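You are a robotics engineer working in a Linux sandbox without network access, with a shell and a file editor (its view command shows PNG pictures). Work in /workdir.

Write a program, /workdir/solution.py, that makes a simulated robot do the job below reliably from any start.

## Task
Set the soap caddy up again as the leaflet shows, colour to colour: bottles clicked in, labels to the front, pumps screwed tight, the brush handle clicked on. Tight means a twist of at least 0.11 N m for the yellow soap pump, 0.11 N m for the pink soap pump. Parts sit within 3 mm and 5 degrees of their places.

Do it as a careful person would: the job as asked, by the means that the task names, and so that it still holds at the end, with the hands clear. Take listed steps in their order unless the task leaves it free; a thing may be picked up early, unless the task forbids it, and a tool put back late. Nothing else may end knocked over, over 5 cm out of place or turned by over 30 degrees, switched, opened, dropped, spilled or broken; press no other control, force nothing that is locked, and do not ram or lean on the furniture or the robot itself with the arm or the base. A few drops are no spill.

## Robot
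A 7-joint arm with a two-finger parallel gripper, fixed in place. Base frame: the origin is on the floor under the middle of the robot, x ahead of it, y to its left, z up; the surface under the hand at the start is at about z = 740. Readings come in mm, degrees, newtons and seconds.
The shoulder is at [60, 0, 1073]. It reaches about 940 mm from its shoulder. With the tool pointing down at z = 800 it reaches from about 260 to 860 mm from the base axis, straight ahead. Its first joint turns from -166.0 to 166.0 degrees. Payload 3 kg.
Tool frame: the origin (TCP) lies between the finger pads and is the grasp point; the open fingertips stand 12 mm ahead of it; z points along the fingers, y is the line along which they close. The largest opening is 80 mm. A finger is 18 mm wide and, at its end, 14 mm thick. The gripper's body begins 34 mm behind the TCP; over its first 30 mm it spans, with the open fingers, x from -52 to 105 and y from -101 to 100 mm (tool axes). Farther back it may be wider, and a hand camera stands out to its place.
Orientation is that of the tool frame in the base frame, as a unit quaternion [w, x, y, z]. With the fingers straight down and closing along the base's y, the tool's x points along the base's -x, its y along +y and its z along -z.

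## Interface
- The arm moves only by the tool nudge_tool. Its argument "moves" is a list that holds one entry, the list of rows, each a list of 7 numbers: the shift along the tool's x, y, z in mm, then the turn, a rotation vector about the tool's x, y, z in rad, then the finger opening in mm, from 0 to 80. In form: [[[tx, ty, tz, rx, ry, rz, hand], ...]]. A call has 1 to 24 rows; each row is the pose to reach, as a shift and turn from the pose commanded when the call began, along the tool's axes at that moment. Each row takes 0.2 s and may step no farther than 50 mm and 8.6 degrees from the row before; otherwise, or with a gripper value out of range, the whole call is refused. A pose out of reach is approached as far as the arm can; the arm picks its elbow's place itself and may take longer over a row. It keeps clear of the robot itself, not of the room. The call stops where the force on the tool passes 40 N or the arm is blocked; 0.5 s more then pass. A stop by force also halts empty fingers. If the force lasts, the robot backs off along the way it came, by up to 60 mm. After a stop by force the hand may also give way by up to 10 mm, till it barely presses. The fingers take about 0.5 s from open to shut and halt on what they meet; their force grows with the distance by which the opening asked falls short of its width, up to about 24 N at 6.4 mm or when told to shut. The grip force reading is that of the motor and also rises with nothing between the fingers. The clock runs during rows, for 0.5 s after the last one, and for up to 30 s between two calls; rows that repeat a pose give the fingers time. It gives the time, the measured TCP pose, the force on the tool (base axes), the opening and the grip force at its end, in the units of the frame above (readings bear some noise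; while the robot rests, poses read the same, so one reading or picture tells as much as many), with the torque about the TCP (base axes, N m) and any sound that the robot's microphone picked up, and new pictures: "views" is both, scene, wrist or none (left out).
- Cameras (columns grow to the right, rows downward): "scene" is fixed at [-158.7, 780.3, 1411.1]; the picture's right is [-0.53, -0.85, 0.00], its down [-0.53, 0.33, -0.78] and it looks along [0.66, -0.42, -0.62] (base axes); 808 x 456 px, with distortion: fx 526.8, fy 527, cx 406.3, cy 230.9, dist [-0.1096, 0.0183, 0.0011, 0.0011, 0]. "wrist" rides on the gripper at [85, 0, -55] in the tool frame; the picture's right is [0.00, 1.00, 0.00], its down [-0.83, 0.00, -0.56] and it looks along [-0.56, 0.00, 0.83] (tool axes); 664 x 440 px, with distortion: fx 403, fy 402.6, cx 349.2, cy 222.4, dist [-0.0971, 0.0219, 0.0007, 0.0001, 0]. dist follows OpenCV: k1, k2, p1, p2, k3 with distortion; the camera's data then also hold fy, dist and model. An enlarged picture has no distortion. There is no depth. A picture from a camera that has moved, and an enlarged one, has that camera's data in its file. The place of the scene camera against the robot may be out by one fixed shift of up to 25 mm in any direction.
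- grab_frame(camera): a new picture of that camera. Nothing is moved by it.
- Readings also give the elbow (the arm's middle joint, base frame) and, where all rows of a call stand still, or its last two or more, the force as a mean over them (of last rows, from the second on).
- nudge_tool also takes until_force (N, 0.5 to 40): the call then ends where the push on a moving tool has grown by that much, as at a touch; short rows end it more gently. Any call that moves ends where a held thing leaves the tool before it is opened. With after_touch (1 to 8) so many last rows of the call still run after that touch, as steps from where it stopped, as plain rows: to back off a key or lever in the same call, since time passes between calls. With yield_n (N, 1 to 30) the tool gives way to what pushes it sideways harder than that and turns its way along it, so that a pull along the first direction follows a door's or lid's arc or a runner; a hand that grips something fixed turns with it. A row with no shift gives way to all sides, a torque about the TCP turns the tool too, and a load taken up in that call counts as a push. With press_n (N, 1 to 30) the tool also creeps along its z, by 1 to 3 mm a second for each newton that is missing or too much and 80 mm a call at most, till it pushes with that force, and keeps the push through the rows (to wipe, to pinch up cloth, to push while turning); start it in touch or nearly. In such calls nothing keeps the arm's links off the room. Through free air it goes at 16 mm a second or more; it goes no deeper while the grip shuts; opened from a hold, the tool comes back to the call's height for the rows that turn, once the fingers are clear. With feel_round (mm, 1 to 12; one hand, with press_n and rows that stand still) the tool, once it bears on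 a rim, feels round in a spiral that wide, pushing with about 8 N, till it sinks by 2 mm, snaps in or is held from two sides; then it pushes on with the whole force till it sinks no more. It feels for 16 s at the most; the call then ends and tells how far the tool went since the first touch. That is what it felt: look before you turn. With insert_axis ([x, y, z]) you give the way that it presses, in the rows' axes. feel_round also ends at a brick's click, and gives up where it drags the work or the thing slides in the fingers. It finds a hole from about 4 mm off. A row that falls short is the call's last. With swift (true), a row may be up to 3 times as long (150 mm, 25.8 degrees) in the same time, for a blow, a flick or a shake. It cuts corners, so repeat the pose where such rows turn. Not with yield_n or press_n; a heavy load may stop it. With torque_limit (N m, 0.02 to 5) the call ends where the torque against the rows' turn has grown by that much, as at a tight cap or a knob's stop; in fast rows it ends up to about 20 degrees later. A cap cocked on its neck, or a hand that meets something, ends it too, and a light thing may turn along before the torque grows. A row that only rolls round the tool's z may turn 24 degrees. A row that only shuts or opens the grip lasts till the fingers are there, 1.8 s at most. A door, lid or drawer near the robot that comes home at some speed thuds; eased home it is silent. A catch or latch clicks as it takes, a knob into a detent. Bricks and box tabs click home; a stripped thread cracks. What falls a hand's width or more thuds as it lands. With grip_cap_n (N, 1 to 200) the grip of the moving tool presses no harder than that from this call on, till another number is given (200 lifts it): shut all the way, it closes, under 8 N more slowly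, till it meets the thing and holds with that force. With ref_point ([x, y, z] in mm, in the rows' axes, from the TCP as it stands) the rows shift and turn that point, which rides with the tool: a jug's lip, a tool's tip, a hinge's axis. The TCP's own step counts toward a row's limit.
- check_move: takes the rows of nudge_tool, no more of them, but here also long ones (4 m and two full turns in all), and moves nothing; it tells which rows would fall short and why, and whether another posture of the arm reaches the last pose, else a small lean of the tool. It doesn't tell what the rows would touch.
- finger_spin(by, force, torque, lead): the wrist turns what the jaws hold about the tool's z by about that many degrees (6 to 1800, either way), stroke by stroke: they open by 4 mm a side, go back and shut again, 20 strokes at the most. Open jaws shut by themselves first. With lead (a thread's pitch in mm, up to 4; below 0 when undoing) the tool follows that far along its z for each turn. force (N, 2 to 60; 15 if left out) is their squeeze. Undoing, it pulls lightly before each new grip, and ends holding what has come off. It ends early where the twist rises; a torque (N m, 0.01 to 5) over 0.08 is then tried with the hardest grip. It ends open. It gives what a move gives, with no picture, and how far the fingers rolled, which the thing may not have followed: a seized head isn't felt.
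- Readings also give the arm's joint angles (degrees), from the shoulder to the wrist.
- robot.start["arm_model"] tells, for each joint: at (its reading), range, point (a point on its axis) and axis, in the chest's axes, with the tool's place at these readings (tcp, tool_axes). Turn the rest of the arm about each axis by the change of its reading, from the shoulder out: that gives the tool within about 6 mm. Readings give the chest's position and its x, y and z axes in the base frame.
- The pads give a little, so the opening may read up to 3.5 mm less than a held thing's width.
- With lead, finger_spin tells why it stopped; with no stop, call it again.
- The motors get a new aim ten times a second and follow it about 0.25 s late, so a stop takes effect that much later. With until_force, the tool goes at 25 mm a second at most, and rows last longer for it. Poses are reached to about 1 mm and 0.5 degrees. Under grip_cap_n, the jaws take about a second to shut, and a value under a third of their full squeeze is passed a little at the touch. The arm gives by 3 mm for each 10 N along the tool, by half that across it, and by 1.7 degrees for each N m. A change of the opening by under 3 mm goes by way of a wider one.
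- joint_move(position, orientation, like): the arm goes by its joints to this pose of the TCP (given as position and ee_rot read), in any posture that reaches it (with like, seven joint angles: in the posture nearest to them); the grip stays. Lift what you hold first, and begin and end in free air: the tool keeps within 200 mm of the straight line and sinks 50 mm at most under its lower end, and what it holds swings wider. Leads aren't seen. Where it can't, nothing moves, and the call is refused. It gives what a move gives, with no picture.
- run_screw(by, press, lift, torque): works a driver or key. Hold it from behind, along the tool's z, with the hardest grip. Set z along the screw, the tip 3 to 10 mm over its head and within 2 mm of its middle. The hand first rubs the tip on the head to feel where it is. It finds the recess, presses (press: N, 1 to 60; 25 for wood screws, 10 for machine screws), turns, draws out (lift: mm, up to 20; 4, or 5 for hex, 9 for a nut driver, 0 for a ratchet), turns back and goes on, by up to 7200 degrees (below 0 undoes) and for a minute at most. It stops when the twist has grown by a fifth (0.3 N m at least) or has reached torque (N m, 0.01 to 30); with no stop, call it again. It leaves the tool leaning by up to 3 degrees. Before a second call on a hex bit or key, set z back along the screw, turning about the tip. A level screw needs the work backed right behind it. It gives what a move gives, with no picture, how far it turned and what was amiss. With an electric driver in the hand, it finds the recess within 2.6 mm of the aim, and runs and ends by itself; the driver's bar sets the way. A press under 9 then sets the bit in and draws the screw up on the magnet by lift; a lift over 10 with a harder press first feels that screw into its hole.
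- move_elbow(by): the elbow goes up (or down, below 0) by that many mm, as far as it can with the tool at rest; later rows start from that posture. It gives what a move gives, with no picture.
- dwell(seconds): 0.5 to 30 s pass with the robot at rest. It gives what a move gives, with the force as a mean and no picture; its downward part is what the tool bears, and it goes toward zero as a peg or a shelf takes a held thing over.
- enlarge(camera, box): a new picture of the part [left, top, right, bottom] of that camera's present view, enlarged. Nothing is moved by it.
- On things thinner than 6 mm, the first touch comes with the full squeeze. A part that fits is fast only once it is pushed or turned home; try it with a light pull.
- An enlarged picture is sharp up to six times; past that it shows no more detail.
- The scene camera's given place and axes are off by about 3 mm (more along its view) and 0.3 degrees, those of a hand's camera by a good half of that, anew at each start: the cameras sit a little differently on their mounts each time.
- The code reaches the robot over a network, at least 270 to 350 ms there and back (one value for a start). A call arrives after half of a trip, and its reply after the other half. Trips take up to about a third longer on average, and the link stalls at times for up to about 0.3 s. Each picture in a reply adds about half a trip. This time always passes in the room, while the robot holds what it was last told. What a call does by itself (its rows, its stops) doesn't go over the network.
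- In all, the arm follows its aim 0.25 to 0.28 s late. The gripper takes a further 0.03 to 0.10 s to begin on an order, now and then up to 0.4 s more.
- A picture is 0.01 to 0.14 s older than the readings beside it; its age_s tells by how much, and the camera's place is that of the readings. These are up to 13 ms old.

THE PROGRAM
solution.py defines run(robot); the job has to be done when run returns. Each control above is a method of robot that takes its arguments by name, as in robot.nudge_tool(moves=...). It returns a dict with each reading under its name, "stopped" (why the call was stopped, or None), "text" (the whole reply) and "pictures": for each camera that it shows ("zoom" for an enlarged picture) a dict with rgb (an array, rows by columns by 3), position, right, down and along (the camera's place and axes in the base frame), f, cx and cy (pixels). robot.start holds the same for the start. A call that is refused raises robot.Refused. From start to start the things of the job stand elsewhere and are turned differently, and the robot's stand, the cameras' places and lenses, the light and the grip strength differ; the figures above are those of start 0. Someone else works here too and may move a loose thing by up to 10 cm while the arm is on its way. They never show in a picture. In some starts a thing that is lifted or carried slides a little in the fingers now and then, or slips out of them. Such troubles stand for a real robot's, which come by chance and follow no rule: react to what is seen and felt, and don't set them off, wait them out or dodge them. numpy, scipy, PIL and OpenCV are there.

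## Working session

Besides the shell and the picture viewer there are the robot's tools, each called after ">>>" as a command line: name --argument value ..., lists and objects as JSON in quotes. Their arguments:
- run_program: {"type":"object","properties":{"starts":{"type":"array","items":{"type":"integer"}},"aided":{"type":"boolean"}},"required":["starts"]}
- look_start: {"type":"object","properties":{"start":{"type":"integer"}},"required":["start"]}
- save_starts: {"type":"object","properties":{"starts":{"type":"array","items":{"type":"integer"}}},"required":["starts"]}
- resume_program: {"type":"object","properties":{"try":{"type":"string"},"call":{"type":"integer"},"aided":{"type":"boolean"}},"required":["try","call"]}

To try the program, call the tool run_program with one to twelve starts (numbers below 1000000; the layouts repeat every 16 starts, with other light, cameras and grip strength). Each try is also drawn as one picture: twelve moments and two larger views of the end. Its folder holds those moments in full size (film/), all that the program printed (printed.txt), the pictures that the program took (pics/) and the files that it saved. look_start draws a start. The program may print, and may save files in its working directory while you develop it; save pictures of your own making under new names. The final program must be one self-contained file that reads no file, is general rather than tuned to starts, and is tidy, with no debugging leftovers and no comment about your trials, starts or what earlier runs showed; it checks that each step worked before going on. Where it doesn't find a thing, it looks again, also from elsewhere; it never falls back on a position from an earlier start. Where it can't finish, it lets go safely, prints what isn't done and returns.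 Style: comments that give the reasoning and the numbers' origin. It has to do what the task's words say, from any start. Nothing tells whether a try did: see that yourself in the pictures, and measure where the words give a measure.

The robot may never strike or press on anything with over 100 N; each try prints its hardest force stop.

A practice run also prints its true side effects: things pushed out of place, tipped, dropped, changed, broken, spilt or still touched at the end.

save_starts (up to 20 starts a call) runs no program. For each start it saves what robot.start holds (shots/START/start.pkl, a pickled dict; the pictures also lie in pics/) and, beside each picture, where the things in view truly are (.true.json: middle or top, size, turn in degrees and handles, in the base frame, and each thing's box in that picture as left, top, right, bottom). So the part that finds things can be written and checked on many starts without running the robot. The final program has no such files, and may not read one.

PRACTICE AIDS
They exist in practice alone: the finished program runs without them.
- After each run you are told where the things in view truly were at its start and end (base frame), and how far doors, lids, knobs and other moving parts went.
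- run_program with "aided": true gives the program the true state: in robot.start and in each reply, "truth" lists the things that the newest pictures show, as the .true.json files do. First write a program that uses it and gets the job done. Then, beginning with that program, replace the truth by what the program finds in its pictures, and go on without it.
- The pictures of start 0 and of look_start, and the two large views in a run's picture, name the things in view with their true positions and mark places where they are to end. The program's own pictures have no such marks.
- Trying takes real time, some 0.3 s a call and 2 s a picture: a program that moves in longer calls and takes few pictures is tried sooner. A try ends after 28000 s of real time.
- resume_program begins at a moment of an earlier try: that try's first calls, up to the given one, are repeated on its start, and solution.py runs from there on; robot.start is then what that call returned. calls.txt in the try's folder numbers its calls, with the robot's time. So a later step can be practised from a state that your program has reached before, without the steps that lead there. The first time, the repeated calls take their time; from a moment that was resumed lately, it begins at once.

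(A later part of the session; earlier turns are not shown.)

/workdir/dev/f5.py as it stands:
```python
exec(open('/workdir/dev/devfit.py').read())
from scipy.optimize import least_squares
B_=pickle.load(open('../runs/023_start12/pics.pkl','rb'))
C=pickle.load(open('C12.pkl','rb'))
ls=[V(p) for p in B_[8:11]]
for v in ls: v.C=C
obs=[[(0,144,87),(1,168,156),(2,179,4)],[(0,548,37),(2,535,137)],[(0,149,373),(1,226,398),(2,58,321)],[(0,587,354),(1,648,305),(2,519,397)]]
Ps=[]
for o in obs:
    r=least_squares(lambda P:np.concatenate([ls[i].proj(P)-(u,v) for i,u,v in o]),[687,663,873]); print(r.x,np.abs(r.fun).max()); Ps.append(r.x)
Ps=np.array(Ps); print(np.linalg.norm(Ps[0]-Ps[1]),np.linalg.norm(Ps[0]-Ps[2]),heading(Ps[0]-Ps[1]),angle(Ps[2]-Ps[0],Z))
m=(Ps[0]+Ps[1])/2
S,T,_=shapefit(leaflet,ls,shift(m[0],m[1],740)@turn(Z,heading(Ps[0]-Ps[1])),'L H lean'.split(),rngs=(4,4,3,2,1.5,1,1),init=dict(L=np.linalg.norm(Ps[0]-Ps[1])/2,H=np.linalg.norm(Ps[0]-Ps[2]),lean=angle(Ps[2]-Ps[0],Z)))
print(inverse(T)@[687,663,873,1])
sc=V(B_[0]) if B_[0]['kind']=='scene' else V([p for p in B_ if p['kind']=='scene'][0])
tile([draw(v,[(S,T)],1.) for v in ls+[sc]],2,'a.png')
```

View /workdir/tmp/a.png

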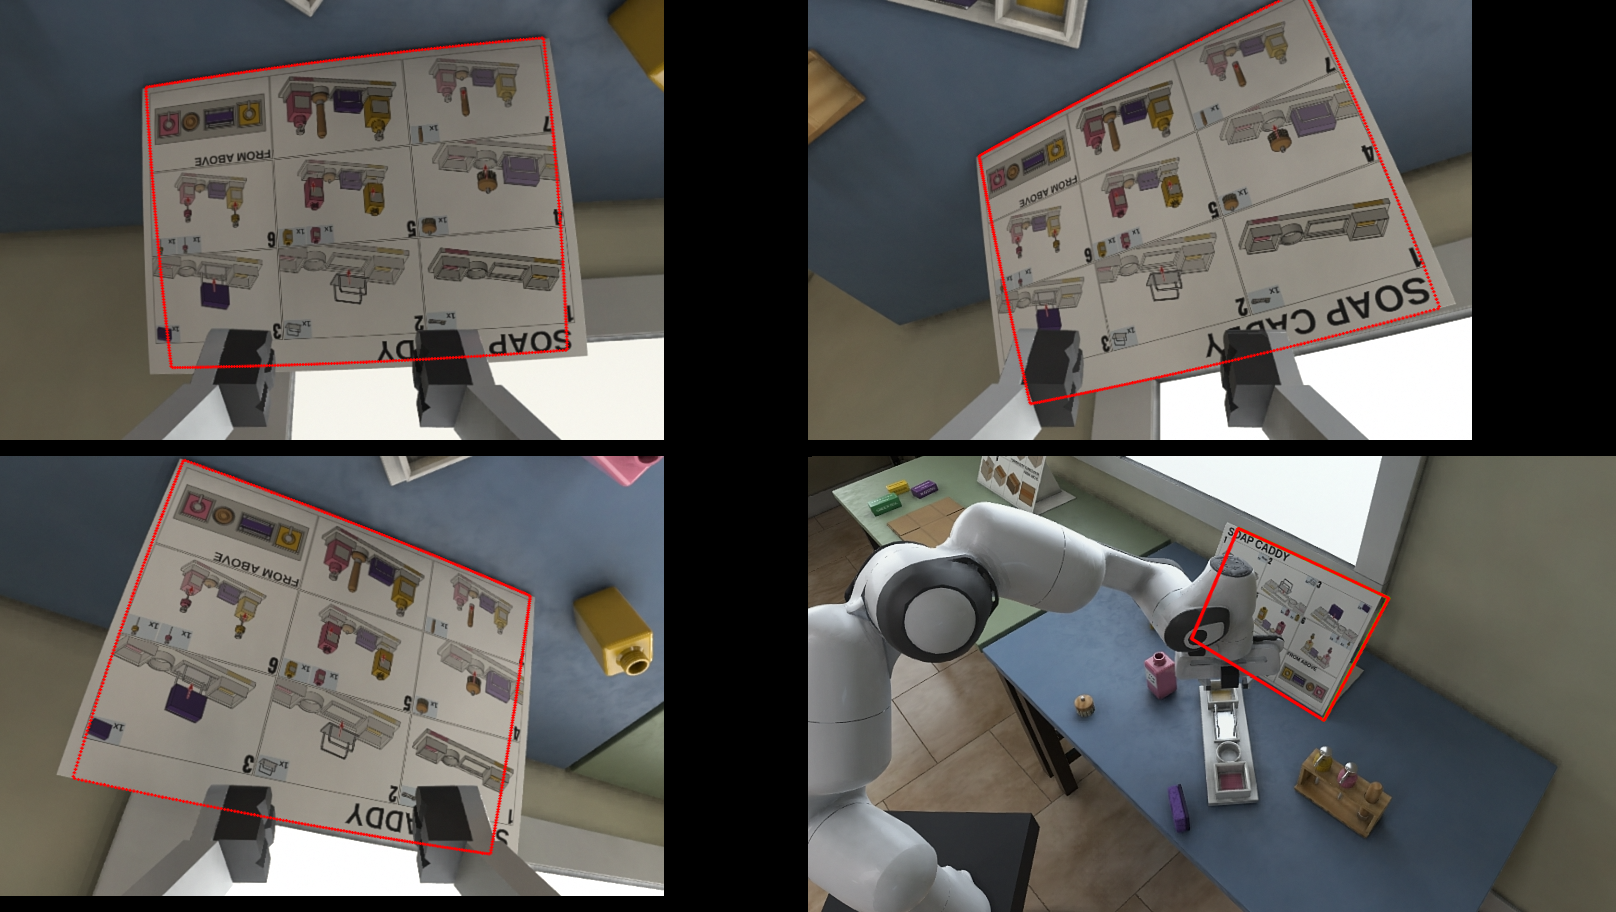

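```bash
cd /workdir/dev; sed -i "s/init=dict(L=.*$/init=dict(L=210,H=300,lean=28))/" f5.py; export OMP_NUM_THREADS=1 OPENBLAS_NUM_THREADS=1; python f5.py | tail -3; cat ../runs/023_start12/pics/060_wrist.json; ls ../runs/023_start12/; python - <<'EOF'
import pickle
B_=pickle.load(open('/workdir/runs/023_start12/pics.pkl','rb'))
for p in B_:
    for t in p['truth'] or []:
        if t['name']=='leaflet': print(t)
s=pickle.load(open('/workdir/shots/12/start.pkl','rb'))
print(s.keys()); print(s['arm_model']); print(s['text'])
EOF
```

```text
leaflet median res 0.225 pos [622.65 591.7  740.  ] yaw -42.07 C [ 1.25  2.17 -0.14] [ 0.21 -0.01  0.01]
    {'L': 211.38, 'H': 303.8, 'lean': 29.52}
[  0.    96.05 133.     1.  ]
{"position": [434.5, 450.0, 1102.2], "right": [-0.6446, 0.7646, 0.0035], "down": [0.4367, 0.3645, 0.8225], "along": [0.6275, 0.5317, -0.5687], "f": 403.0, "cx": 349.2, "cy": 222.4, "fy": 402.6, "dist": [-0.0971, 0.0219, 0.0007, 0.0001, 0], "model": "radial", "age_s": 0.042}calls.txt
film
film.png
pics
pics.pkl
printed.txt
solution.py
{'name': 'leaflet', 'centre': [687.0, 663.0, 873.0], 'size': [420.0, 193.0, 265.0], 'yaw': -42.0, 'tilt': 0, 'foot_top_z': [740.0, 1005.0]}
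{'name': 'leaflet', 'centre': [687.0, 663.0, 873.0], 'size': [420.0, 193.0, 265.0], 'yaw': -42.0, 'tilt': 0, 'foot_top_z': [740.0, 1005.0]}
{'name': 'leaflet', 'centre': [687.0, 663.0, 873.0], 'size': [420.0, 193.0, 265.0], 'yaw': -42.0, 'tilt': 0, 'foot_top_z': [740.0, 1005.0]}
{'name': 'leaflet', 'centre': [687.0, 663.0, 873.0], 'size': [420.0, 193.0, 265.0], 'yaw': -42.0, 'tilt': 0, 'foot_top_z': [740.0, 1005.0]}
{'name': 'leaflet', 'centre': [687.0, 663.0, 873.0], 'size': [420.0, 193.0, 265.0], 'yaw': -42.0, 'tilt': 0, 'foot_top_z': [740.0, 1005.0]}
{'name': 'leaflet', 'centre': [687.0, 663.0, 873.0], 'size': [420.0, 193.0, 265.0], 'yaw': -42.0, 'tilt': 0, 'foot_top_z': [740.0, 1005.0]}
{'name': 'leaflet', 'centre': [687.0, 663.0, 873.0], 'size': [420.0, 193.0, 265.0], 'yaw': -42.0, 'tilt': 0, 'foot_top_z': [740.0, 1005.0]}
{'name': 'leaflet', 'centre': [687.0, 663.0, 873.0], 'size': [420.0, 193.0, 265.0], 'yaw': -42.0, 'tilt': 0, 'foot_top_z': [740.0, 1005.0]}
{'name': 'leaflet', 'centre': [687.0, 663.0, 873.0], 'size': [420.0, 193.0, 265.0], 'yaw': -42.0, 'tilt': 0, 'foot_top_z': [740.0, 1005.0]}
{'name': 'leaflet', 'centre': [687.0, 663.0, 873.0], 'size': [420.0, 193.0, 265.0], 'yaw': -42.0, 'tilt': 0, 'foot_top_z': [740.0, 1005.0]}
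{'name': 'leaflet', 'centre': [687.0, 663.0, 873.0], 'size': [420.0, 193.0, 265.0], 'yaw': -42.0, 'tilt': 0, 'foot_top_z': [740.0, 1005.0]}
{'name': 'leaflet', 'centre': [687.0, 663.0, 873.0], 'size': [420.0, 193.0, 265.0], 'yaw': -42.0, 'tilt': 0, 'foot_top_z': [740.0, 1005.0]}
dict_keys(['stopped', 'text', 't', 'position', 'ee_rot', 'force', 'wrist_torque', 'grip_width', 'grip_force', 'joint angles', 'elbow', 'chest position', 'chest axes', 'pictures', 'arm_model'])
{'at': [55.96, -18.23, -2.33, 135.12, -0.63, 63.19, 54.09], 'range': [[-164.0, 164.0], [-99.0, 99.0], [-164.0, 164.0], [6.0, 174.0], [-164.0, 164.0], [-33.0, 179.0], [-209.0, 119.0]], 'point': [[60.0, 0.0, 0.0], [60.0, 0.0, 0.0], [4.7, -81.9, 300.1], [51.3, -18.9, 325.9], [274.9, 288.1, 225.7], [274.9, 288.1, 225.7], [326.2, 359.3, 118.6]], 'axis': [[0.0, 0.0, 1.0], [-0.8286, 0.5598, 0.0], [-0.1751, -0.2592, 0.9498], [-0.8063, 0.5914, 0.0127], [0.5228, 0.7224, -0.4526], [-0.8093, 0.5874, 0.0029], [-0.0033, 0.0004, -1.0]], 'slides': [False, False, False, False, False, False, False], 'tcp': [325.9, 359.4, 18.6], 'tool_axes': [[-1.0, 0.0011, 0.0033], [0.0011, 1.0, 0.0004], [-0.0033, 0.0004, -1.0]]}
t: 0.0
position: [325.9, 359.4, 1091.8]
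ee_rot: [-0.002, 0.001, 1.0, 0.0]
force: [0.0, 0.0, 0.4]
wrist_torque: [-0.01, 0.03, -0.01]
grip_width: 79.9
grip_force: 0.0
joint angles: [56.0, -18.2, -2.3, 135.1, -0.6, 63.2, 54.1]
elbow: [50.2, -16.3, 1400.3]
chest position: [0.0, -0.0, 1073.1]
chest axes: [[1.0, 0.0, 0.0], [0.0, 1.0, 0.0], [0.0, 0.0, 1.0]]
```

View /workdir/tmp/a.png

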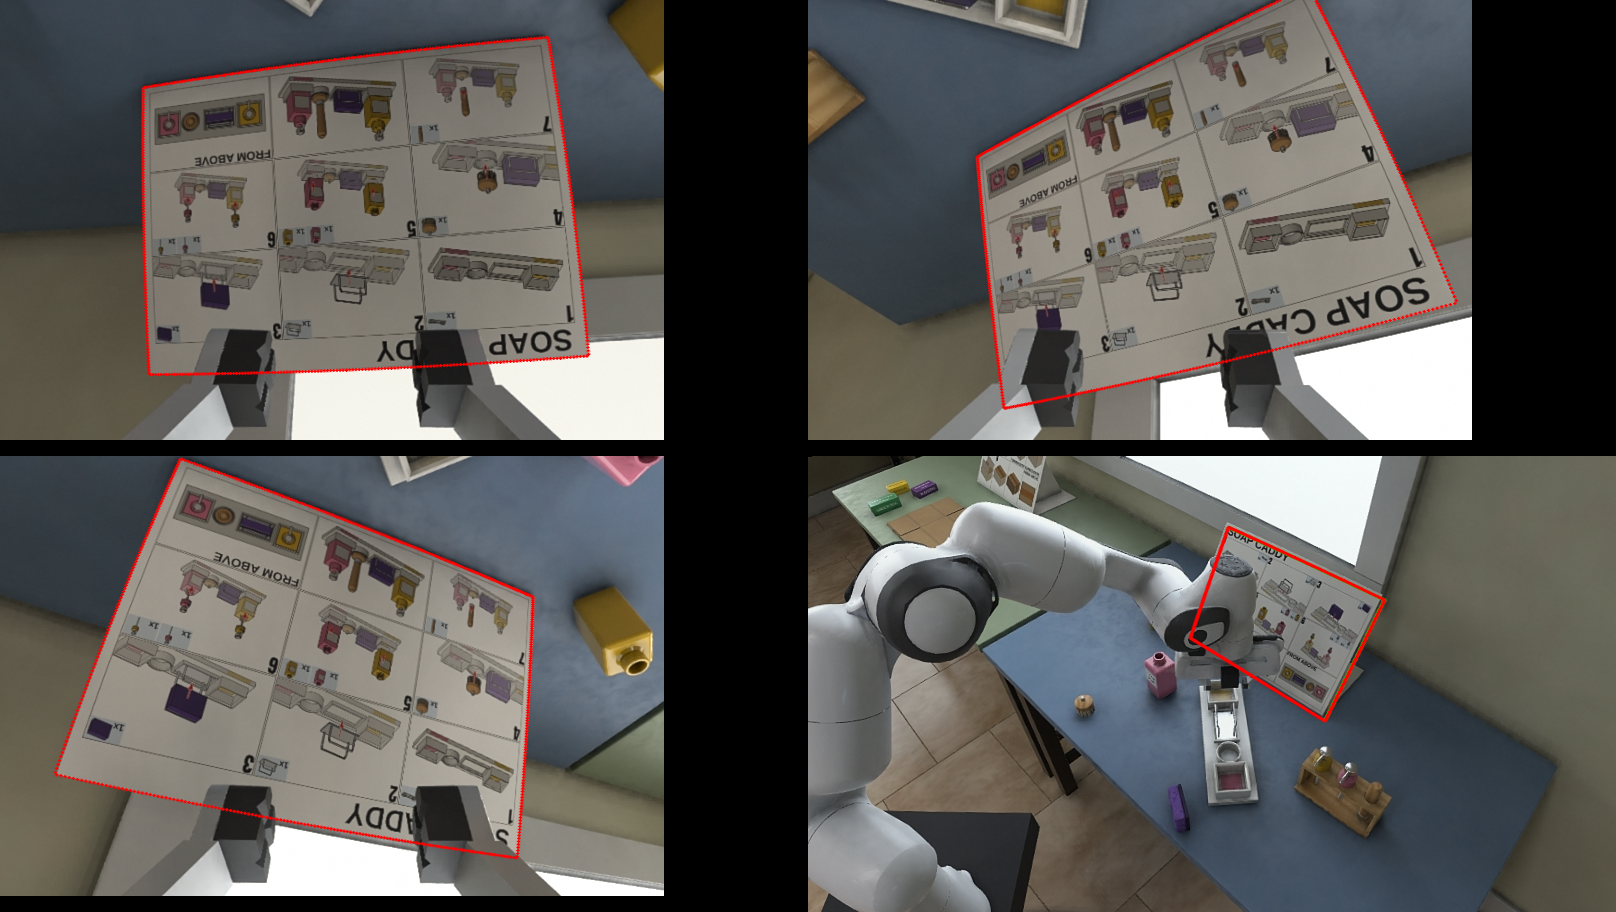

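```bash
cd /workdir; ls; ls dev; wc -l dev/*.py; cat dev/a_geom.py
```

```text
dev
mont.py
pics
runs
shots
solution.py
start0
tmp
C12.pkl
a_geom.py
brief.sh
devfit.py
e1.py
e10.py
e11.py
e12.py
e13.py
e14.py
e15.py
e16.py
e2.py
e3.py
e4.py
e5.py
e6.py
e7.py
e8.py
e9.py
f1.py
f2.py
f3.py
f4.py
f5.py
lib0.py
lib1.py
ortho.py
shapes_dev.py
  223 dev/a_geom.py
   81 dev/devfit.py
   27 dev/e1.py
   11 dev/e10.py
   24 dev/e11.py
    8 dev/e12.py
   28 dev/e13.py
   13 dev/e14.py
   25 dev/e15.py
   14 dev/e16.py
   22 dev/e2.py
   33 dev/e3.py
   27 dev/e4.py
   26 dev/e5.py
   27 dev/e6.py
   10 dev/e7.py
    8 dev/e8.py
   20 dev/e9.py
    7 dev/f1.py
   13 dev/f2.py
    8 dev/f3.py
   19 dev/f4.py
   16 dev/f5.py
   63 dev/lib0.py
   17 dev/lib1.py
   18 dev/ortho.py
   30 dev/shapes_dev.py
  818 total
import itertools

import cv2
import numpy as np
from scipy.spatial import ConvexHull
from scipy.spatial.transform import Rotation

# ---------------------------------------------------------------------------
# Poses: 4 x 4 matrices, in mm and degrees
# ---------------------------------------------------------------------------

X, Y, Z = np.eye(3)
TABLE = 740.0


def shift(x=0.0, y=0.0, z=0.0):
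    T = np.eye(4)
    T[:3, 3] = x, y, z
    return T


def turn(axis, degrees):
    T = np.eye(4)
    T[:3, :3] = Rotation.from_rotvec(unit(axis) * np.radians(degrees)).as_matrix()
    return T


def unit(v):
    v = np.asarray(v, float)
    return v / np.maximum(np.linalg.norm(v, axis=-1, keepdims=True), 1e-9)


def inverse(T):
    U = np.eye(4)
    U[:3, :3] = T[:3, :3].T
    U[:3, 3] = -T[:3, :3].T @ T[:3, 3]
    return U


def apply(T, points):
    return np.asarray(points, float) @ T[:3, :3].T + T[:3, 3]


def rotvec(T):
    return cv2.Rodrigues(np.ascontiguousarray(T[:3, :3]))[0].ravel() if np.trace(T[:3, :3]) > -0.9 \
        else Rotation.from_matrix(T[:3, :3]).as_rotvec()


def twisted(twist):
    """The pose made of a shift and a rotation vector (rad)."""
    T = shift(*twist[:3])
    T[:3, :3] = cv2.Rodrigues(np.asarray(twist[3:], float))[0]
    return T


def gap(A, B):
    """How far two poses are apart: mm and degrees."""
    return np.linalg.norm(A[:3, 3] - B[:3, 3]), np.degrees(np.linalg.norm(rotvec(inverse(A) @ B)))


def blend(A, B, part):
    D = inverse(A) @ B
    return A @ twisted(np.r_[D[:3, 3], rotvec(D)] * part)


def heading(v):
    return np.degrees(np.arctan2(v[1], v[0]))


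def angle(u, v):
    return np.degrees(np.arccos(np.clip(unit(u) @ unit(v), -1, 1)))


def wrap(degrees):
    return (degrees + 180) % 360 - 180


def about(point, T):
    """The turn T, made about a point."""
    return shift(*point) @ T @ shift(*-np.asarray(point, float))


def swing(u, v):
    """The smallest turn that takes direction u into v."""
    axis = np.cross(u, v)
    if np.linalg.norm(axis) < 1e-9:
        axis = np.cross(u, [0.6, 0.64, 0.48])
    return turn(axis, angle(u, v))


# ---------------------------------------------------------------------------
# Shapes: unions of convex pieces, used both for seeing and for keeping clear
# ---------------------------------------------------------------------------

def block(xs, ys, zs, rounding=0.0):
    corners = np.array(list(itertools.product(xs, ys, zs)), float)
    if not rounding:
        return corners
    outward = np.sign(corners - corners.mean(0))
    octant = unit([p for p in itertools.product(range(4), repeat=3) if sum(p) == 3])
    return np.vstack([c + rounding * s * (octant - 1) for c, s in zip(corners, outward)])


def lathe(*profile, sides=24, at=(0, 0)):
    """A round piece from (radius, height) pairs."""
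    a = np.arange(sides) * 2 * np.pi / sides
    return np.vstack([np.c_[at[0] + r * np.cos(a), at[1] + r * np.sin(a), np.full(sides, z)] for r, z in profile])


def rod(a, b, radius):
    a, b = np.asarray(a, float), np.asarray(b, float)
    return apply(shift(*a) @ swing(Z, unit(b - a)), lathe((radius, 0), (radius, np.linalg.norm(b - a)), sides=12))


def wall(outline, section):
    """The mitred pieces of a closed wall; the section holds (outward offset, height) pairs."""
    outline = np.asarray(outline, float)
    along = unit(np.roll(outline, -1, 0) - outline)
    out = np.c_[along[:, 1], -along[:, 0]]
    before = np.roll(out, 1, 0)
    mitre = (out + before) / (1 + (out * before).sum(1, keepdims=True))
    ribs = [np.array([[*(p + d * m), z] for d, z in section]) for p, m in zip(outline, mitre)]
    return [np.vstack([ribs[i - 1], ribs[i]]) for i in range(len(ribs))]


def oblong(x, half_x, half_y):
    return [(x - half_x, -half_y), (x + half_x, -half_y), (x + half_x, half_y), (x - half_x, half_y)]


class Shape:
    """Built from (corner points, colour) pairs. Holds the faces' planes, points along the edges, and
    points spread over the skin."""

    def __init__(self, pieces, spacing=3.0):
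        planes, edges, skin = [], [], []
        for k, (corners, colour) in enumerate(pieces):
            hull = ConvexHull(corners)
            _, first = np.unique(hull.equations.round(3), axis=0, return_index=True)
            planes.append(hull.equations[first])
            edges.append(self._edges(hull, spacing, k))
            skin.append(self._skin(hull, spacing * 1.3, k))
        self.colours = np.array([colour for _, colour in pieces])
        self.corners = np.vstack([corners for corners, _ in pieces])
        self.planes = np.vstack(planes).astype(np.float32)
        self.first = np.cumsum([0] + [len(p) for p in planes[:-1]])
        self.middle = (self.corners.min(0) + self.corners.max(0)) / 2
        self.radius = np.linalg.norm(self.corners - self.middle, axis=1).max()
        skin = np.vstack(skin)
        skin = skin[self.distance(skin[:, :3] + 0.2 * skin[:, 3:6]) > 0]
        self.skin, self.skin_normal, self.skin_colour = skin[:, :3], skin[:, 3:6], self.colours[skin[:, 6].astype(int)]
        edges = np.vstack(edges)
        p, n0, n1 = edges[:, :3], edges[:, 6:9], edges[:, 9:12]
        # Where another piece carries a face on, or buries the edge, there is no edge to see.

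        def in_other(points, depth=0.0):
            inside = np.maximum.reduceat(self.heights(points), self.first, axis=1) < -depth
            inside[np.arange(len(points)), edges[:, 13].astype(int)] = False
            return inside.any(1)

        keep = ~in_other(p, 0.1)
        for n, other in ((n0, n1), (n1, n0)):
            past = p + 0.3 * unit(other - n * (n * other).sum(1)[:, None])
            keep &= ~in_other(past - 0.1 * n) | in_other(past + 0.1 * n)
        edges = edges[keep]
        self.edge, self.edge_along, self.edge_n0, self.edge_n1 = (edges[:, i:i + 3] for i in (0, 3, 6, 9))
        self.edge_length, self.edge_colour = edges[:, 12], self.colours[edges[:, 13].astype(int)]
        self.edge_sharp = (self.edge_n0 * self.edge_n1).sum(1) < np.cos(np.radians(52))

    @staticmethod
    def _edges(hull, spacing, k):
        rows = []
        normals = hull.equations[:, :3]
        for i, (face, neighbours) in enumerate(zip(hull.simplices, hull.neighbors)):
            for corner, j in enumerate(neighbours):
                if j > i and normals[i] @ normals[j] < 0.9995:
                    a, b = hull.points[face[corner - 1]], hull.points[face[corner - 2]]
                    length = np.linalg.norm(b - a)
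                    n = max(1, round(length / spacing))
                    rest = np.r_[(b - a) / length, normals[i], normals[j], length / n, k]
                    rows.append(np.c_[a + (np.arange(n)[:, None] + 0.5) / n * (b - a), np.tile(rest, (n, 1))])
        return np.vstack(rows)

    @staticmethod
    def _skin(hull, spacing, k):
        """Evenly scattered points (an additive low-discrepancy sequence) with their normals."""
        a, b, c = hull.points[hull.simplices].transpose(1, 0, 2)
        area = np.cumsum(np.linalg.norm(np.cross(b - a, c - a), axis=1) / 2)
        n = max(12, int(area[-1] / spacing ** 2))
        face = np.searchsorted(area, (np.arange(n) + 0.5) / n * area[-1])
        u, v = (np.arange(n)[:, None] * [0.754878, 0.569840] % 1).T[:, :, None]
        u = np.sqrt(u)
        return np.c_[a[face] + u * (b - a)[face] + u * v * (c - b)[face], hull.equations[face, :3], np.full(n, k)]

    def heights(self, points):
        return points.astype(np.float32) @ self.planes[:, :3].T + self.planes[:, 3]

    def distance(self, points):
        """Signed distance of points (shape's frame) from the skin; somewhat too small off corners."""
        return np.concatenate([np.maximum.reduceat(self.heights(points[i:i + 4000]), self.first, axis=1).min(1)
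                               for i in range(0, len(points), 4000)] or [np.zeros(0)])

    def hides(self, points, eye, grow=-0.15):
        """Whether the shape, grown by so many mm, stands between each point and the eye."""
        hidden = np.zeros(len(points), bool)
        rays = unit(points - eye)
        near = np.linalg.norm(np.cross(rays, self.middle - eye), axis=1) < self.radius + grow + 1
        if near.any():
            a, b = self.heights(points[near]) - grow, self.heights(eye[None]) - grow
            with np.errstate(divide='ignore', invalid='ignore'):
                cut = a / (a - b)
            enter = np.maximum.reduceat(np.where(a > 0, np.where(b > 0, 2, cut), 0), self.first, axis=1)
            leave = np.minimum.reduceat(np.where((b > 0) & (a <= 0), cut, 1), self.first, axis=1)
            hidden[near] = (enter < leave).any(1)
        return hidden

    def outline(self, eye):
        """The edge points seen from the eye: their indices, and which of them are on a silhouette."""
        to_eye = unit(eye - self.edge)
        f0, f1 = (self.edge_n0 * to_eye).sum(1), (self.edge_n1 * to_eye).sum(1)
        rim = (f0 > 0) != (f1 > 0)
        seen = np.flatnonzero(rim | (self.edge_sharp & (f0 > 0)))
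        seen = seen[~self.hides(self.edge[seen] + 0.4 * to_eye[seen], eye)]
        return seen, rim[seen]
```

```bash
cd /workdir; cat dev/shapes_dev.py; cat dev/devfit.py; cat dev/lib0.py dev/lib1.py
```

```text
def caddy(base=14.,sx=113.,so=34.,si=28.,top=40.,ch=3.,tx=-31.,thx=39.,thy=23.,tw=5.,tt=22.,cx=50.,ci=22.2,cw=4.,ct=34.,pad=22.,L=155.,W=50.,z0=2.,r=2.,ch2=2.):
    P=[(block((-L,L),(-W,W),(z0,base),r),'white')]
    for s,c in ((-1,'yellow'),(1,'pink')):
        P+=[(q,'white') for q in wall(oblong(s*sx,si,si),[(0,base-1),(so-si,base-1),(so-si,top),(ch,top),(0,top-ch)])]
        P+=[(block((s*sx-pad,s*sx+pad),(-pad,pad),(base-1,base+0.3)),c)]
    P+=[(q,'white') for q in wall(oblong(tx,thx,thy),[(0,base-1),(tw,base-1),(tw,tt),(ch2,tt),(0,tt-ch2)])]
    P+=[(q,'white') for q in wall(lathe((ci,0),at=(cx,0))[:,:2],[(0,base-1),(cw,base-1),(cw,ct),(2,ct),(0,ct-2)])]
    return Shape(P)
def rack(t=3.,x=33.,y=18.,r=2.,h=44.,k=36.,xt=32.,yt=21.,L=38.,W=22.,h2=44.,rr=1.):
    P=[(block((-L,L),(-W,W),(0,t),rr),'steel')]
    for s,hh in ((-1,h),(1,h2)):
        for e in (-1,1):
            P+=[(rod((e*x,s*y,t-1),(e*x,s*y,k),r),'steel'),(rod((e*x,s*y,k),(e*xt,s*yt,hh),r),'steel')]
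        P+=[(rod((-xt,s*yt,hh),(xt,s*yt,hh),r),'steel')]
    return Shape(P)
def sponge(L=37.,y0=-13.5,y1=7.,y2=13.5,H=56.,r=4.,L2=37.,r2=2.,H2=56.):
    return Shape([(block((-L,L),(y0,y1),(0,H),r),'purple'),(block((-L2,L2),(y1,y2),(0,H2),r2),'dark')])
def head(rb=20.5,rt=18.,z0=20.,R=21.,z1=32.,z2=36.,rs=4.,H=47.,R0=21.):
    return Shape([(lathe((rb,0),(rt,z0)),'bristle'),(lathe((R0,z0),(R,z1),(8,z2),sides=32),'wood'),(lathe((rs,z2-1),(rs,H-1.5),(rs-1.5,H),sides=16),'steel')])
def bottle(w=27.,h=94.,r=4.,rn=12.,ri=9.5,H=112.,rc=15.,hc=98.,c='pink',w2=27.):
    return Shape([(block((-w,w),(-w2,w2),(0,h),r),c),(lathe((rc,h-0.5),(rn,hc)),c),(lathe((rn,h),(rn,H)),c),(lathe((ri,H-1),(ri,H+0.2)),'dark')])
def stand(L=85.,W=35.,t=8.,L2=85.,W2=26.,H=82.,t2=8.,e=8.,c='wood'):
    return Shape([(block((-L,L),(-W,W),(0,t),1.5),c),(block((-L2,L2),(-W2,W2),(H-t2,H)),c),(block((-L2,-L2+e),(-W2,W2),(t-1,H-t2+1)),c),(block((L2-e,L2),(-W2,W2),(t-1,H-t2+1)),c)])
def pump(R=16.6,h1=18.,h2=21.,r2=13.,rs=4.5,z0=34.,rh=12.,z1=45.5,H=48.,rt=7.,rp=3.,zs=42.,y1=29.,zs1=42.,y2=35.,z2=36.,tube=3.,c='pink'):
    return Shape([(lathe((R,0),(R,h1),(r2,h2),sides=32),c),(lathe((rs,h2-1),(rs,z0+1),sides=16),'steel'),(lathe((rh,z0),(rh,z1),(rt,H)),'steel'),
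                  (rod((0,-8,zs),(0,-y1,zs1),rp),'steel'),(rod((0,-y1,zs1),(0,-y2,z2),rp),'steel'),(lathe((tube,-70),(tube,1),sides=12),'white')])
def handle(rf=9.,hf=13.,r0=9.5,r1=11.5,z1=50.,R=12.5,z2=100.,r3=11.,z3=110.,r4=7.,H=116.):
    return Shape([(lathe((rf,0),(rf,hf)),'steel'),(lathe((r0,hf),(r1,z1),(R,z2),(r3,z3),(r4,H)),'wood')])
def leaflet(L=170.,H=280.,lean=20.,t=3.):
    return Shape([(apply(turn(X,-lean),block((-L,L),(0,t),(0,H))),'white')])
exec(open('/workdir/dev/a_geom.py').read())
import pickle, inspect
np.set_printoptions(precision=2, suppress=True, linewidth=170)
from scipy.spatial import cKDTree
class V:
    def __init__(s,p):
        s.p=p; s.T=np.eye(4); s.T[:3,:3]=Rotation.from_matrix(np.c_[p['right'],p['down'],p['along']]).as_matrix(); s.T[:3,3]=p['position']
        s.img=cv2.GaussianBlur(p['rgb'].astype(np.float32),(0,0),0.7); s.C=np.eye(4)
    def cam(s): return s.T@s.C
    def proj(s,P):
        p=s.p; d=apply(inverse(s.cam()),P); x=d[...,0]/d[...,2]; y=d[...,1]/d[...,2]
        if 'dist' in p:
            k1,k2,p1,p2,k3=p['dist']; r2=x*x+y*y; k=1+k1*r2+k2*r2*r2
            x,y=x*k+2*p1*x*y+p2*(r2+2*x*x), y*k+p1*(r2+2*y*y)+2*p2*x*y
        return np.stack([p['cx']+p['f']*x,p['cy']+p.get('fy',p['f'])*y],-1)
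def samples(v,S,T):
    eye=v.cam()[:3,3]; i,rim=S.outline(apply(inverse(T),eye))
    P=apply(T,S.edge[i]); t=S.edge_along[i]@T[:3,:3].T; c=np.cross(unit(P-eye),t); m=unit(c)
    return P,m,S.edge_length[i]*np.linalg.norm(c,axis=1),rim
def detect(v,S,T,rng):
    P,m,w,rim=samples(v,S,T)
    uv=v.proj(P); H,W=v.img.shape[:2]; ok=(uv[:,0]>5)&(uv[:,0]<W-5)&(uv[:,1]>5)&(uv[:,1]<H-5)&(w>0.3)
    P,m,w=P[ok],m[ok],w[ok]
    d=np.linspace(-rng*2,rng*2,61); uv=v.proj(P[:,None]+d[None,:,None]*m[:,None]).astype(np.float32)
    pr=cv2.remap(v.img,uv[...,0],uv[...,1],cv2.INTER_CUBIC)
    g=np.linalg.norm(np.gradient(pr,axis=1),axis=2)/(d[1]-d[0])
    pk=np.zeros(g.shape,bool); pk[:,1:-1]=(g[:,1:-1]>=g[:,2:])&(g[:,1:-1]>g[:,:-2])
    s=pk*np.sqrt(g)*np.exp(-d**2/(2*rng**2)); k=s.argmax(1); gg=g[np.arange(len(k)),k]
    ok=(gg>15)&(s.max(1)>0)
    return (P+d[k][:,None]*m)[ok],m[ok],(w*np.minimum(gg/60,1))[ok]
def draw(v,objs,scale=1):
    im=cv2.resize(v.p['rgb'][...,::-1].copy(),None,fx=scale,fy=scale)
    for S,T in objs:
        P,m,w,rim=samples(v,S,T)
        for (a,b),r in zip((v.proj(P)+.5)*scale-.5,rim): cv2.circle(im,(int(round(a*8)),int(round(b*8))),8,(0,0,255) if r else (0,255,0),-1,cv2.LINE_AA,3)
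    return im
def tile(ims,cols,name,maxw=2000):
    h=max(i.shape[0] for i in ims); w=max(i.shape[1] for i in ims)
    ims=[np.pad(i,((0,h-i.shape[0]),(0,w-i.shape[1]),(0,0))) for i in ims]
    while len(ims)%cols: ims.append(np.zeros_like(ims[0]))
    m=np.vstack([np.hstack(ims[r:r+cols]) for r in range(0,len(ims),cols)])
    if m.shape[1]>maxw: m=cv2.resize(m,None,fx=maxw/m.shape[1],fy=maxw/m.shape[1],interpolation=cv2.INTER_AREA)
    cv2.imwrite('/workdir/tmp/'+name,m)
def shapefit(fn,views,T0,free,cal=False,dof=(0,1,5),rngs=(2,1.5,1,.7,.5,.4),init={},T_of=None):
    par={k:p.default for k,p in inspect.signature(fn).parameters.items()}; par.update(init)
    T=T0.copy(); C=views[0].C.copy()
    for it,rng in enumerate(rngs):
        fr=free if it>0 else []
        S=fn(**par); obs=[]
        for v in views:
            Q,m,w=detect(v,S,T if T_of is None else T_of(v)@T,rng); obs.append((v.proj(Q),v.proj(Q+0.1*m),w,np.linalg.norm(Q-v.cam()[:3,3],axis=1)/v.p['f']))
        def res(S,T,C):
            out=[]
            for v,(q,q2,w,sc) in zip(views,obs):
                v.C=C; P,m,ww,_=samples(v,S,T if T_of is None else T_of(v)@T); u=v.proj(P); n=unit(v.proj(P+0.1*m)-u); nq=unit(q2-q)
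                _,j=cKDTree(u).query(q,k=8)
                dd=q[:,None]-u[j]; dn=(dd*n[j]).sum(2); dt=np.abs(dd[...,0]*n[j][...,1]-dd[...,1]*n[j][...,0]); cs=(n[j]*nq[:,None]).sum(2)
                cost=np.abs(dn)+np.maximum(0,dt-2/sc[:,None])+100*(np.abs(cs)<0.9)
                k=cost.argmin(1); a=np.arange(len(k)); out.append(dn[a,k]*np.sign(cs[a,k])*sc)
            return np.concatenate(out)
        r0=res(S,T,C); J=[]
        for k in dof:
            e=np.zeros(6); e[k]=0.05 if k<3 else 0.001; J.append((res(S,T@twisted(e),C)-r0))
        if cal:
            for k in range(6):
                e=np.zeros(6); e[k]=0.05 if k<3 else 0.0003; J.append((res(S,T,C@twisted(e))-r0))
        for k in fr: J.append(res(fn(**dict(par,**{k:par[k]+0.05})),T,C)-r0)
        J=np.array(J).T; w=np.concatenate([o[2] for o in obs])*(np.abs(J).max(1)<0.3); x=np.zeros(J.shape[1])
        for _ in range(8):
            r=r0+J@x; W=w/(1+(r/(0.4*rng))**2)**2
            x=-np.linalg.solve(J.T@(J*W[:,None])+1e-3*np.eye(len(x)),J.T@(W*r0))
        e=np.zeros(6)
        for i,k in enumerate(dof): e[k]=x[i]*(0.05 if k<3 else 0.001)
        T=T@twisted(e); x=x[len(dof):]
        if cal: C=C@twisted(x[:6]*np.r_[[.05]*3,[.0003]*3]); x=x[6:]
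        for k,d in zip(fr,x): par[k]+=d*0.05
        for v in views: v.C=C
    print(fn.__name__,'median res',np.median(np.abs(r)).round(3),'pos',T[:3,3],'yaw',heading(T[:3,0]).round(2),'C',C[:3,3],np.degrees(rotvec(C)))
    print('   ',{k:round(float(par[k]),2) for k in free})
    return fn(**par),T,C
exec(open('/workdir/dev/shapes_dev.py').read())
import numpy as np, cv2, pickle, time
from scipy.spatial.transform import Rotation as Rot
np.set_printoptions(precision=2, suppress=True, linewidth=160)
def rz(d): return Rot.from_euler('z',d,degrees=True).as_matrix()
def ry(d): return Rot.from_euler('y',d,degrees=True).as_matrix()
def rx(d): return Rot.from_euler('x',d,degrees=True).as_matrix()
DOWN=np.diag([-1.,1,-1])
def T_(R=np.eye(3),p=(0,0,0)):
    T=np.eye(4); T[:3,:3]=R; T[:3,3]=p; return T
def down(p,yaw,lean=0): return T_(rz(yaw)@DOWN@ry(lean),p)
class A:
    def __init__(s,robot):
        s.r=robot; s.last=robot.start; s.hand=80.; s.log=[]; s.pics=[]
        s.note(robot.start)
    def note(s,r,tag=''):
        if 'position' in r: s.last=r
        for k,p in r.get('pictures',{}).items():
            s.pics.append(dict(p,kind=k,pose=s.pose(),truth=r.get('truth'),tag=tag,grip=s.last['grip_width']))
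        return r
    def pose(s):
        w,x,y,z=s.last['ee_rot']; return T_(Rot.from_quat([x,y,z,w]).as_matrix(),s.last['position'])
    def rows(s,T,step=45,ang=8,hand=None,frm=None):
        P=s.pose(); D=np.linalg.inv(P)@T; rv=Rot.from_matrix(D[:3,:3]).as_rotvec(); t=D[:3,3]
        n=int(max(1,np.ceil(np.linalg.norm(t)/step),np.ceil(np.degrees(np.linalg.norm(rv))/ang)))
        return [list(t*k/n)+list(rv*k/n)+[s.hand if hand is None else hand] for k in range(1,n+1)]
    def move(s,T,step=45,ang=8,hand=None,hold=0,**kw):
        if hand is not None: s.hand=hand
        while True:
            rows=s.rows(T,step,ang)
            more=len(rows)>24-hold
            rows=rows[:24-hold]; rows+= [rows[-1]]*hold
            r=s.note(s.r.nudge_tool(moves=[[[float(v) for v in q] for q in rows]],**kw))
            if r['stopped'] or not more: return r
    def shift(s,d,**kw):
        T=s.pose(); T[:3,3]+=d; return s.move(T,**kw)
    def grip(s,w,n=1,**kw):
        s.hand=w; return s.note(s.r.nudge_tool(moves=[[[0,0,0,0,0,0,float(w)]]*n],**kw))
    def grab(s,cam='wrist',tag=''):
        s.note(s.r.grab_frame(camera=cam),tag); return s.pics[-1]
    def zoom(s,cam,P,mm,tag=''):
        p=[q for q in s.pics if q['kind']==cam][-1]
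        if cam=='wrist':
            D=s.pose()@np.linalg.inv(p['pose']); p=dict(p,position=D[:3,:3]@p['position']+D[:3,3],right=D[:3,:3]@p['right'],down=D[:3,:3]@p['down'],along=D[:3,:3]@p['along'])
        d=np.array(P)-p['position']; z=d@p['along']; x=d@p['right']/z; y=d@p['down']/z
        r2=x*x+y*y; k=1+p['dist'][0]*r2+p['dist'][1]*r2*r2
        u,v=p['cx']+p['f']*x*k, p['cy']+p['fy']*y*k; h=mm*p['f']/z
        H,W=p['rgb'].shape[:2]
        box=[int(max(0,u-h)),int(max(0,v-h)),int(min(W,u+h)),int(min(H,v+h))]
        s.note(s.r.enlarge(camera=cam,box=box),tag+':'+cam); return s.pics[-1]
    def truth(s,name):
        for p in s.pics[::-1]:
            for t in p['truth'] or []:
                if t['name']==name: return t
    def show(s,tag,r=None):
        r=r or s.last
        print(tag,'|',r['text'].replace('\n','; ').split('; elbow')[0], '|', r['text'].split('1.0]]')[-1].replace('\n','; '),'| stop:',r['stopped'])
    def save(s,name='pics.pkl'):
        pickle.dump(s.pics,open(name,'wb'))
    def view(s,P,yaw,dist,elev):
        """camera looks at P from azimuth yaw, elevation elev"""
        R=rz(yaw)@DOWN@ry(-(elev-55.8)*-1)
        al=R@np.array([-0.5621,0,0.8271]); c=np.array(P)-al*dist
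        return T_(R,c-R@np.array([85,0,-55.]))
class B(A):
    def show(s,tag,r=None):
        r=r or s.last; f=r.get('mean force',r['force'])
        extra=r['text'].split('1.0]]')[-1].replace('\n','; ')
        P=s.pose()
        print('%-22s p %s yaw %.0f F %s tq %s w %.1f %s'%(tag[:22],np.array(r['position']),np.degrees(np.arctan2(-P[1,0],-P[0,0])),np.array(f),np.array(r['wrist_torque']),r['grip_width'],extra[:230]))
    def T(s,*ns):
        s.grab('scene')
        for n in ns:
            t=s.truth(n); print('   truth',t['name'],t['centre'],t['yaw'],t['tilt'],t['foot_top_z'])
    def N(s,tag,rows,**kw):
        r=s.note(s.r.nudge_tool(moves=[[[float(v) for v in q] for q in rows]],**kw)); s.hand=rows[-1][6]; s.show(tag); return r
    def Z(s,d,h=None,n=3,**kw):
        h=s.hand if h is None else h
        return s.N('z %g h %g %s'%(d,h,kw or ''),[[0,0,d,0,0,0,h]]*n,**kw)
    def spin(s,**kw):
        r=s.note(s.r.finger_spin(**kw)); s.show('spin'); return r
```

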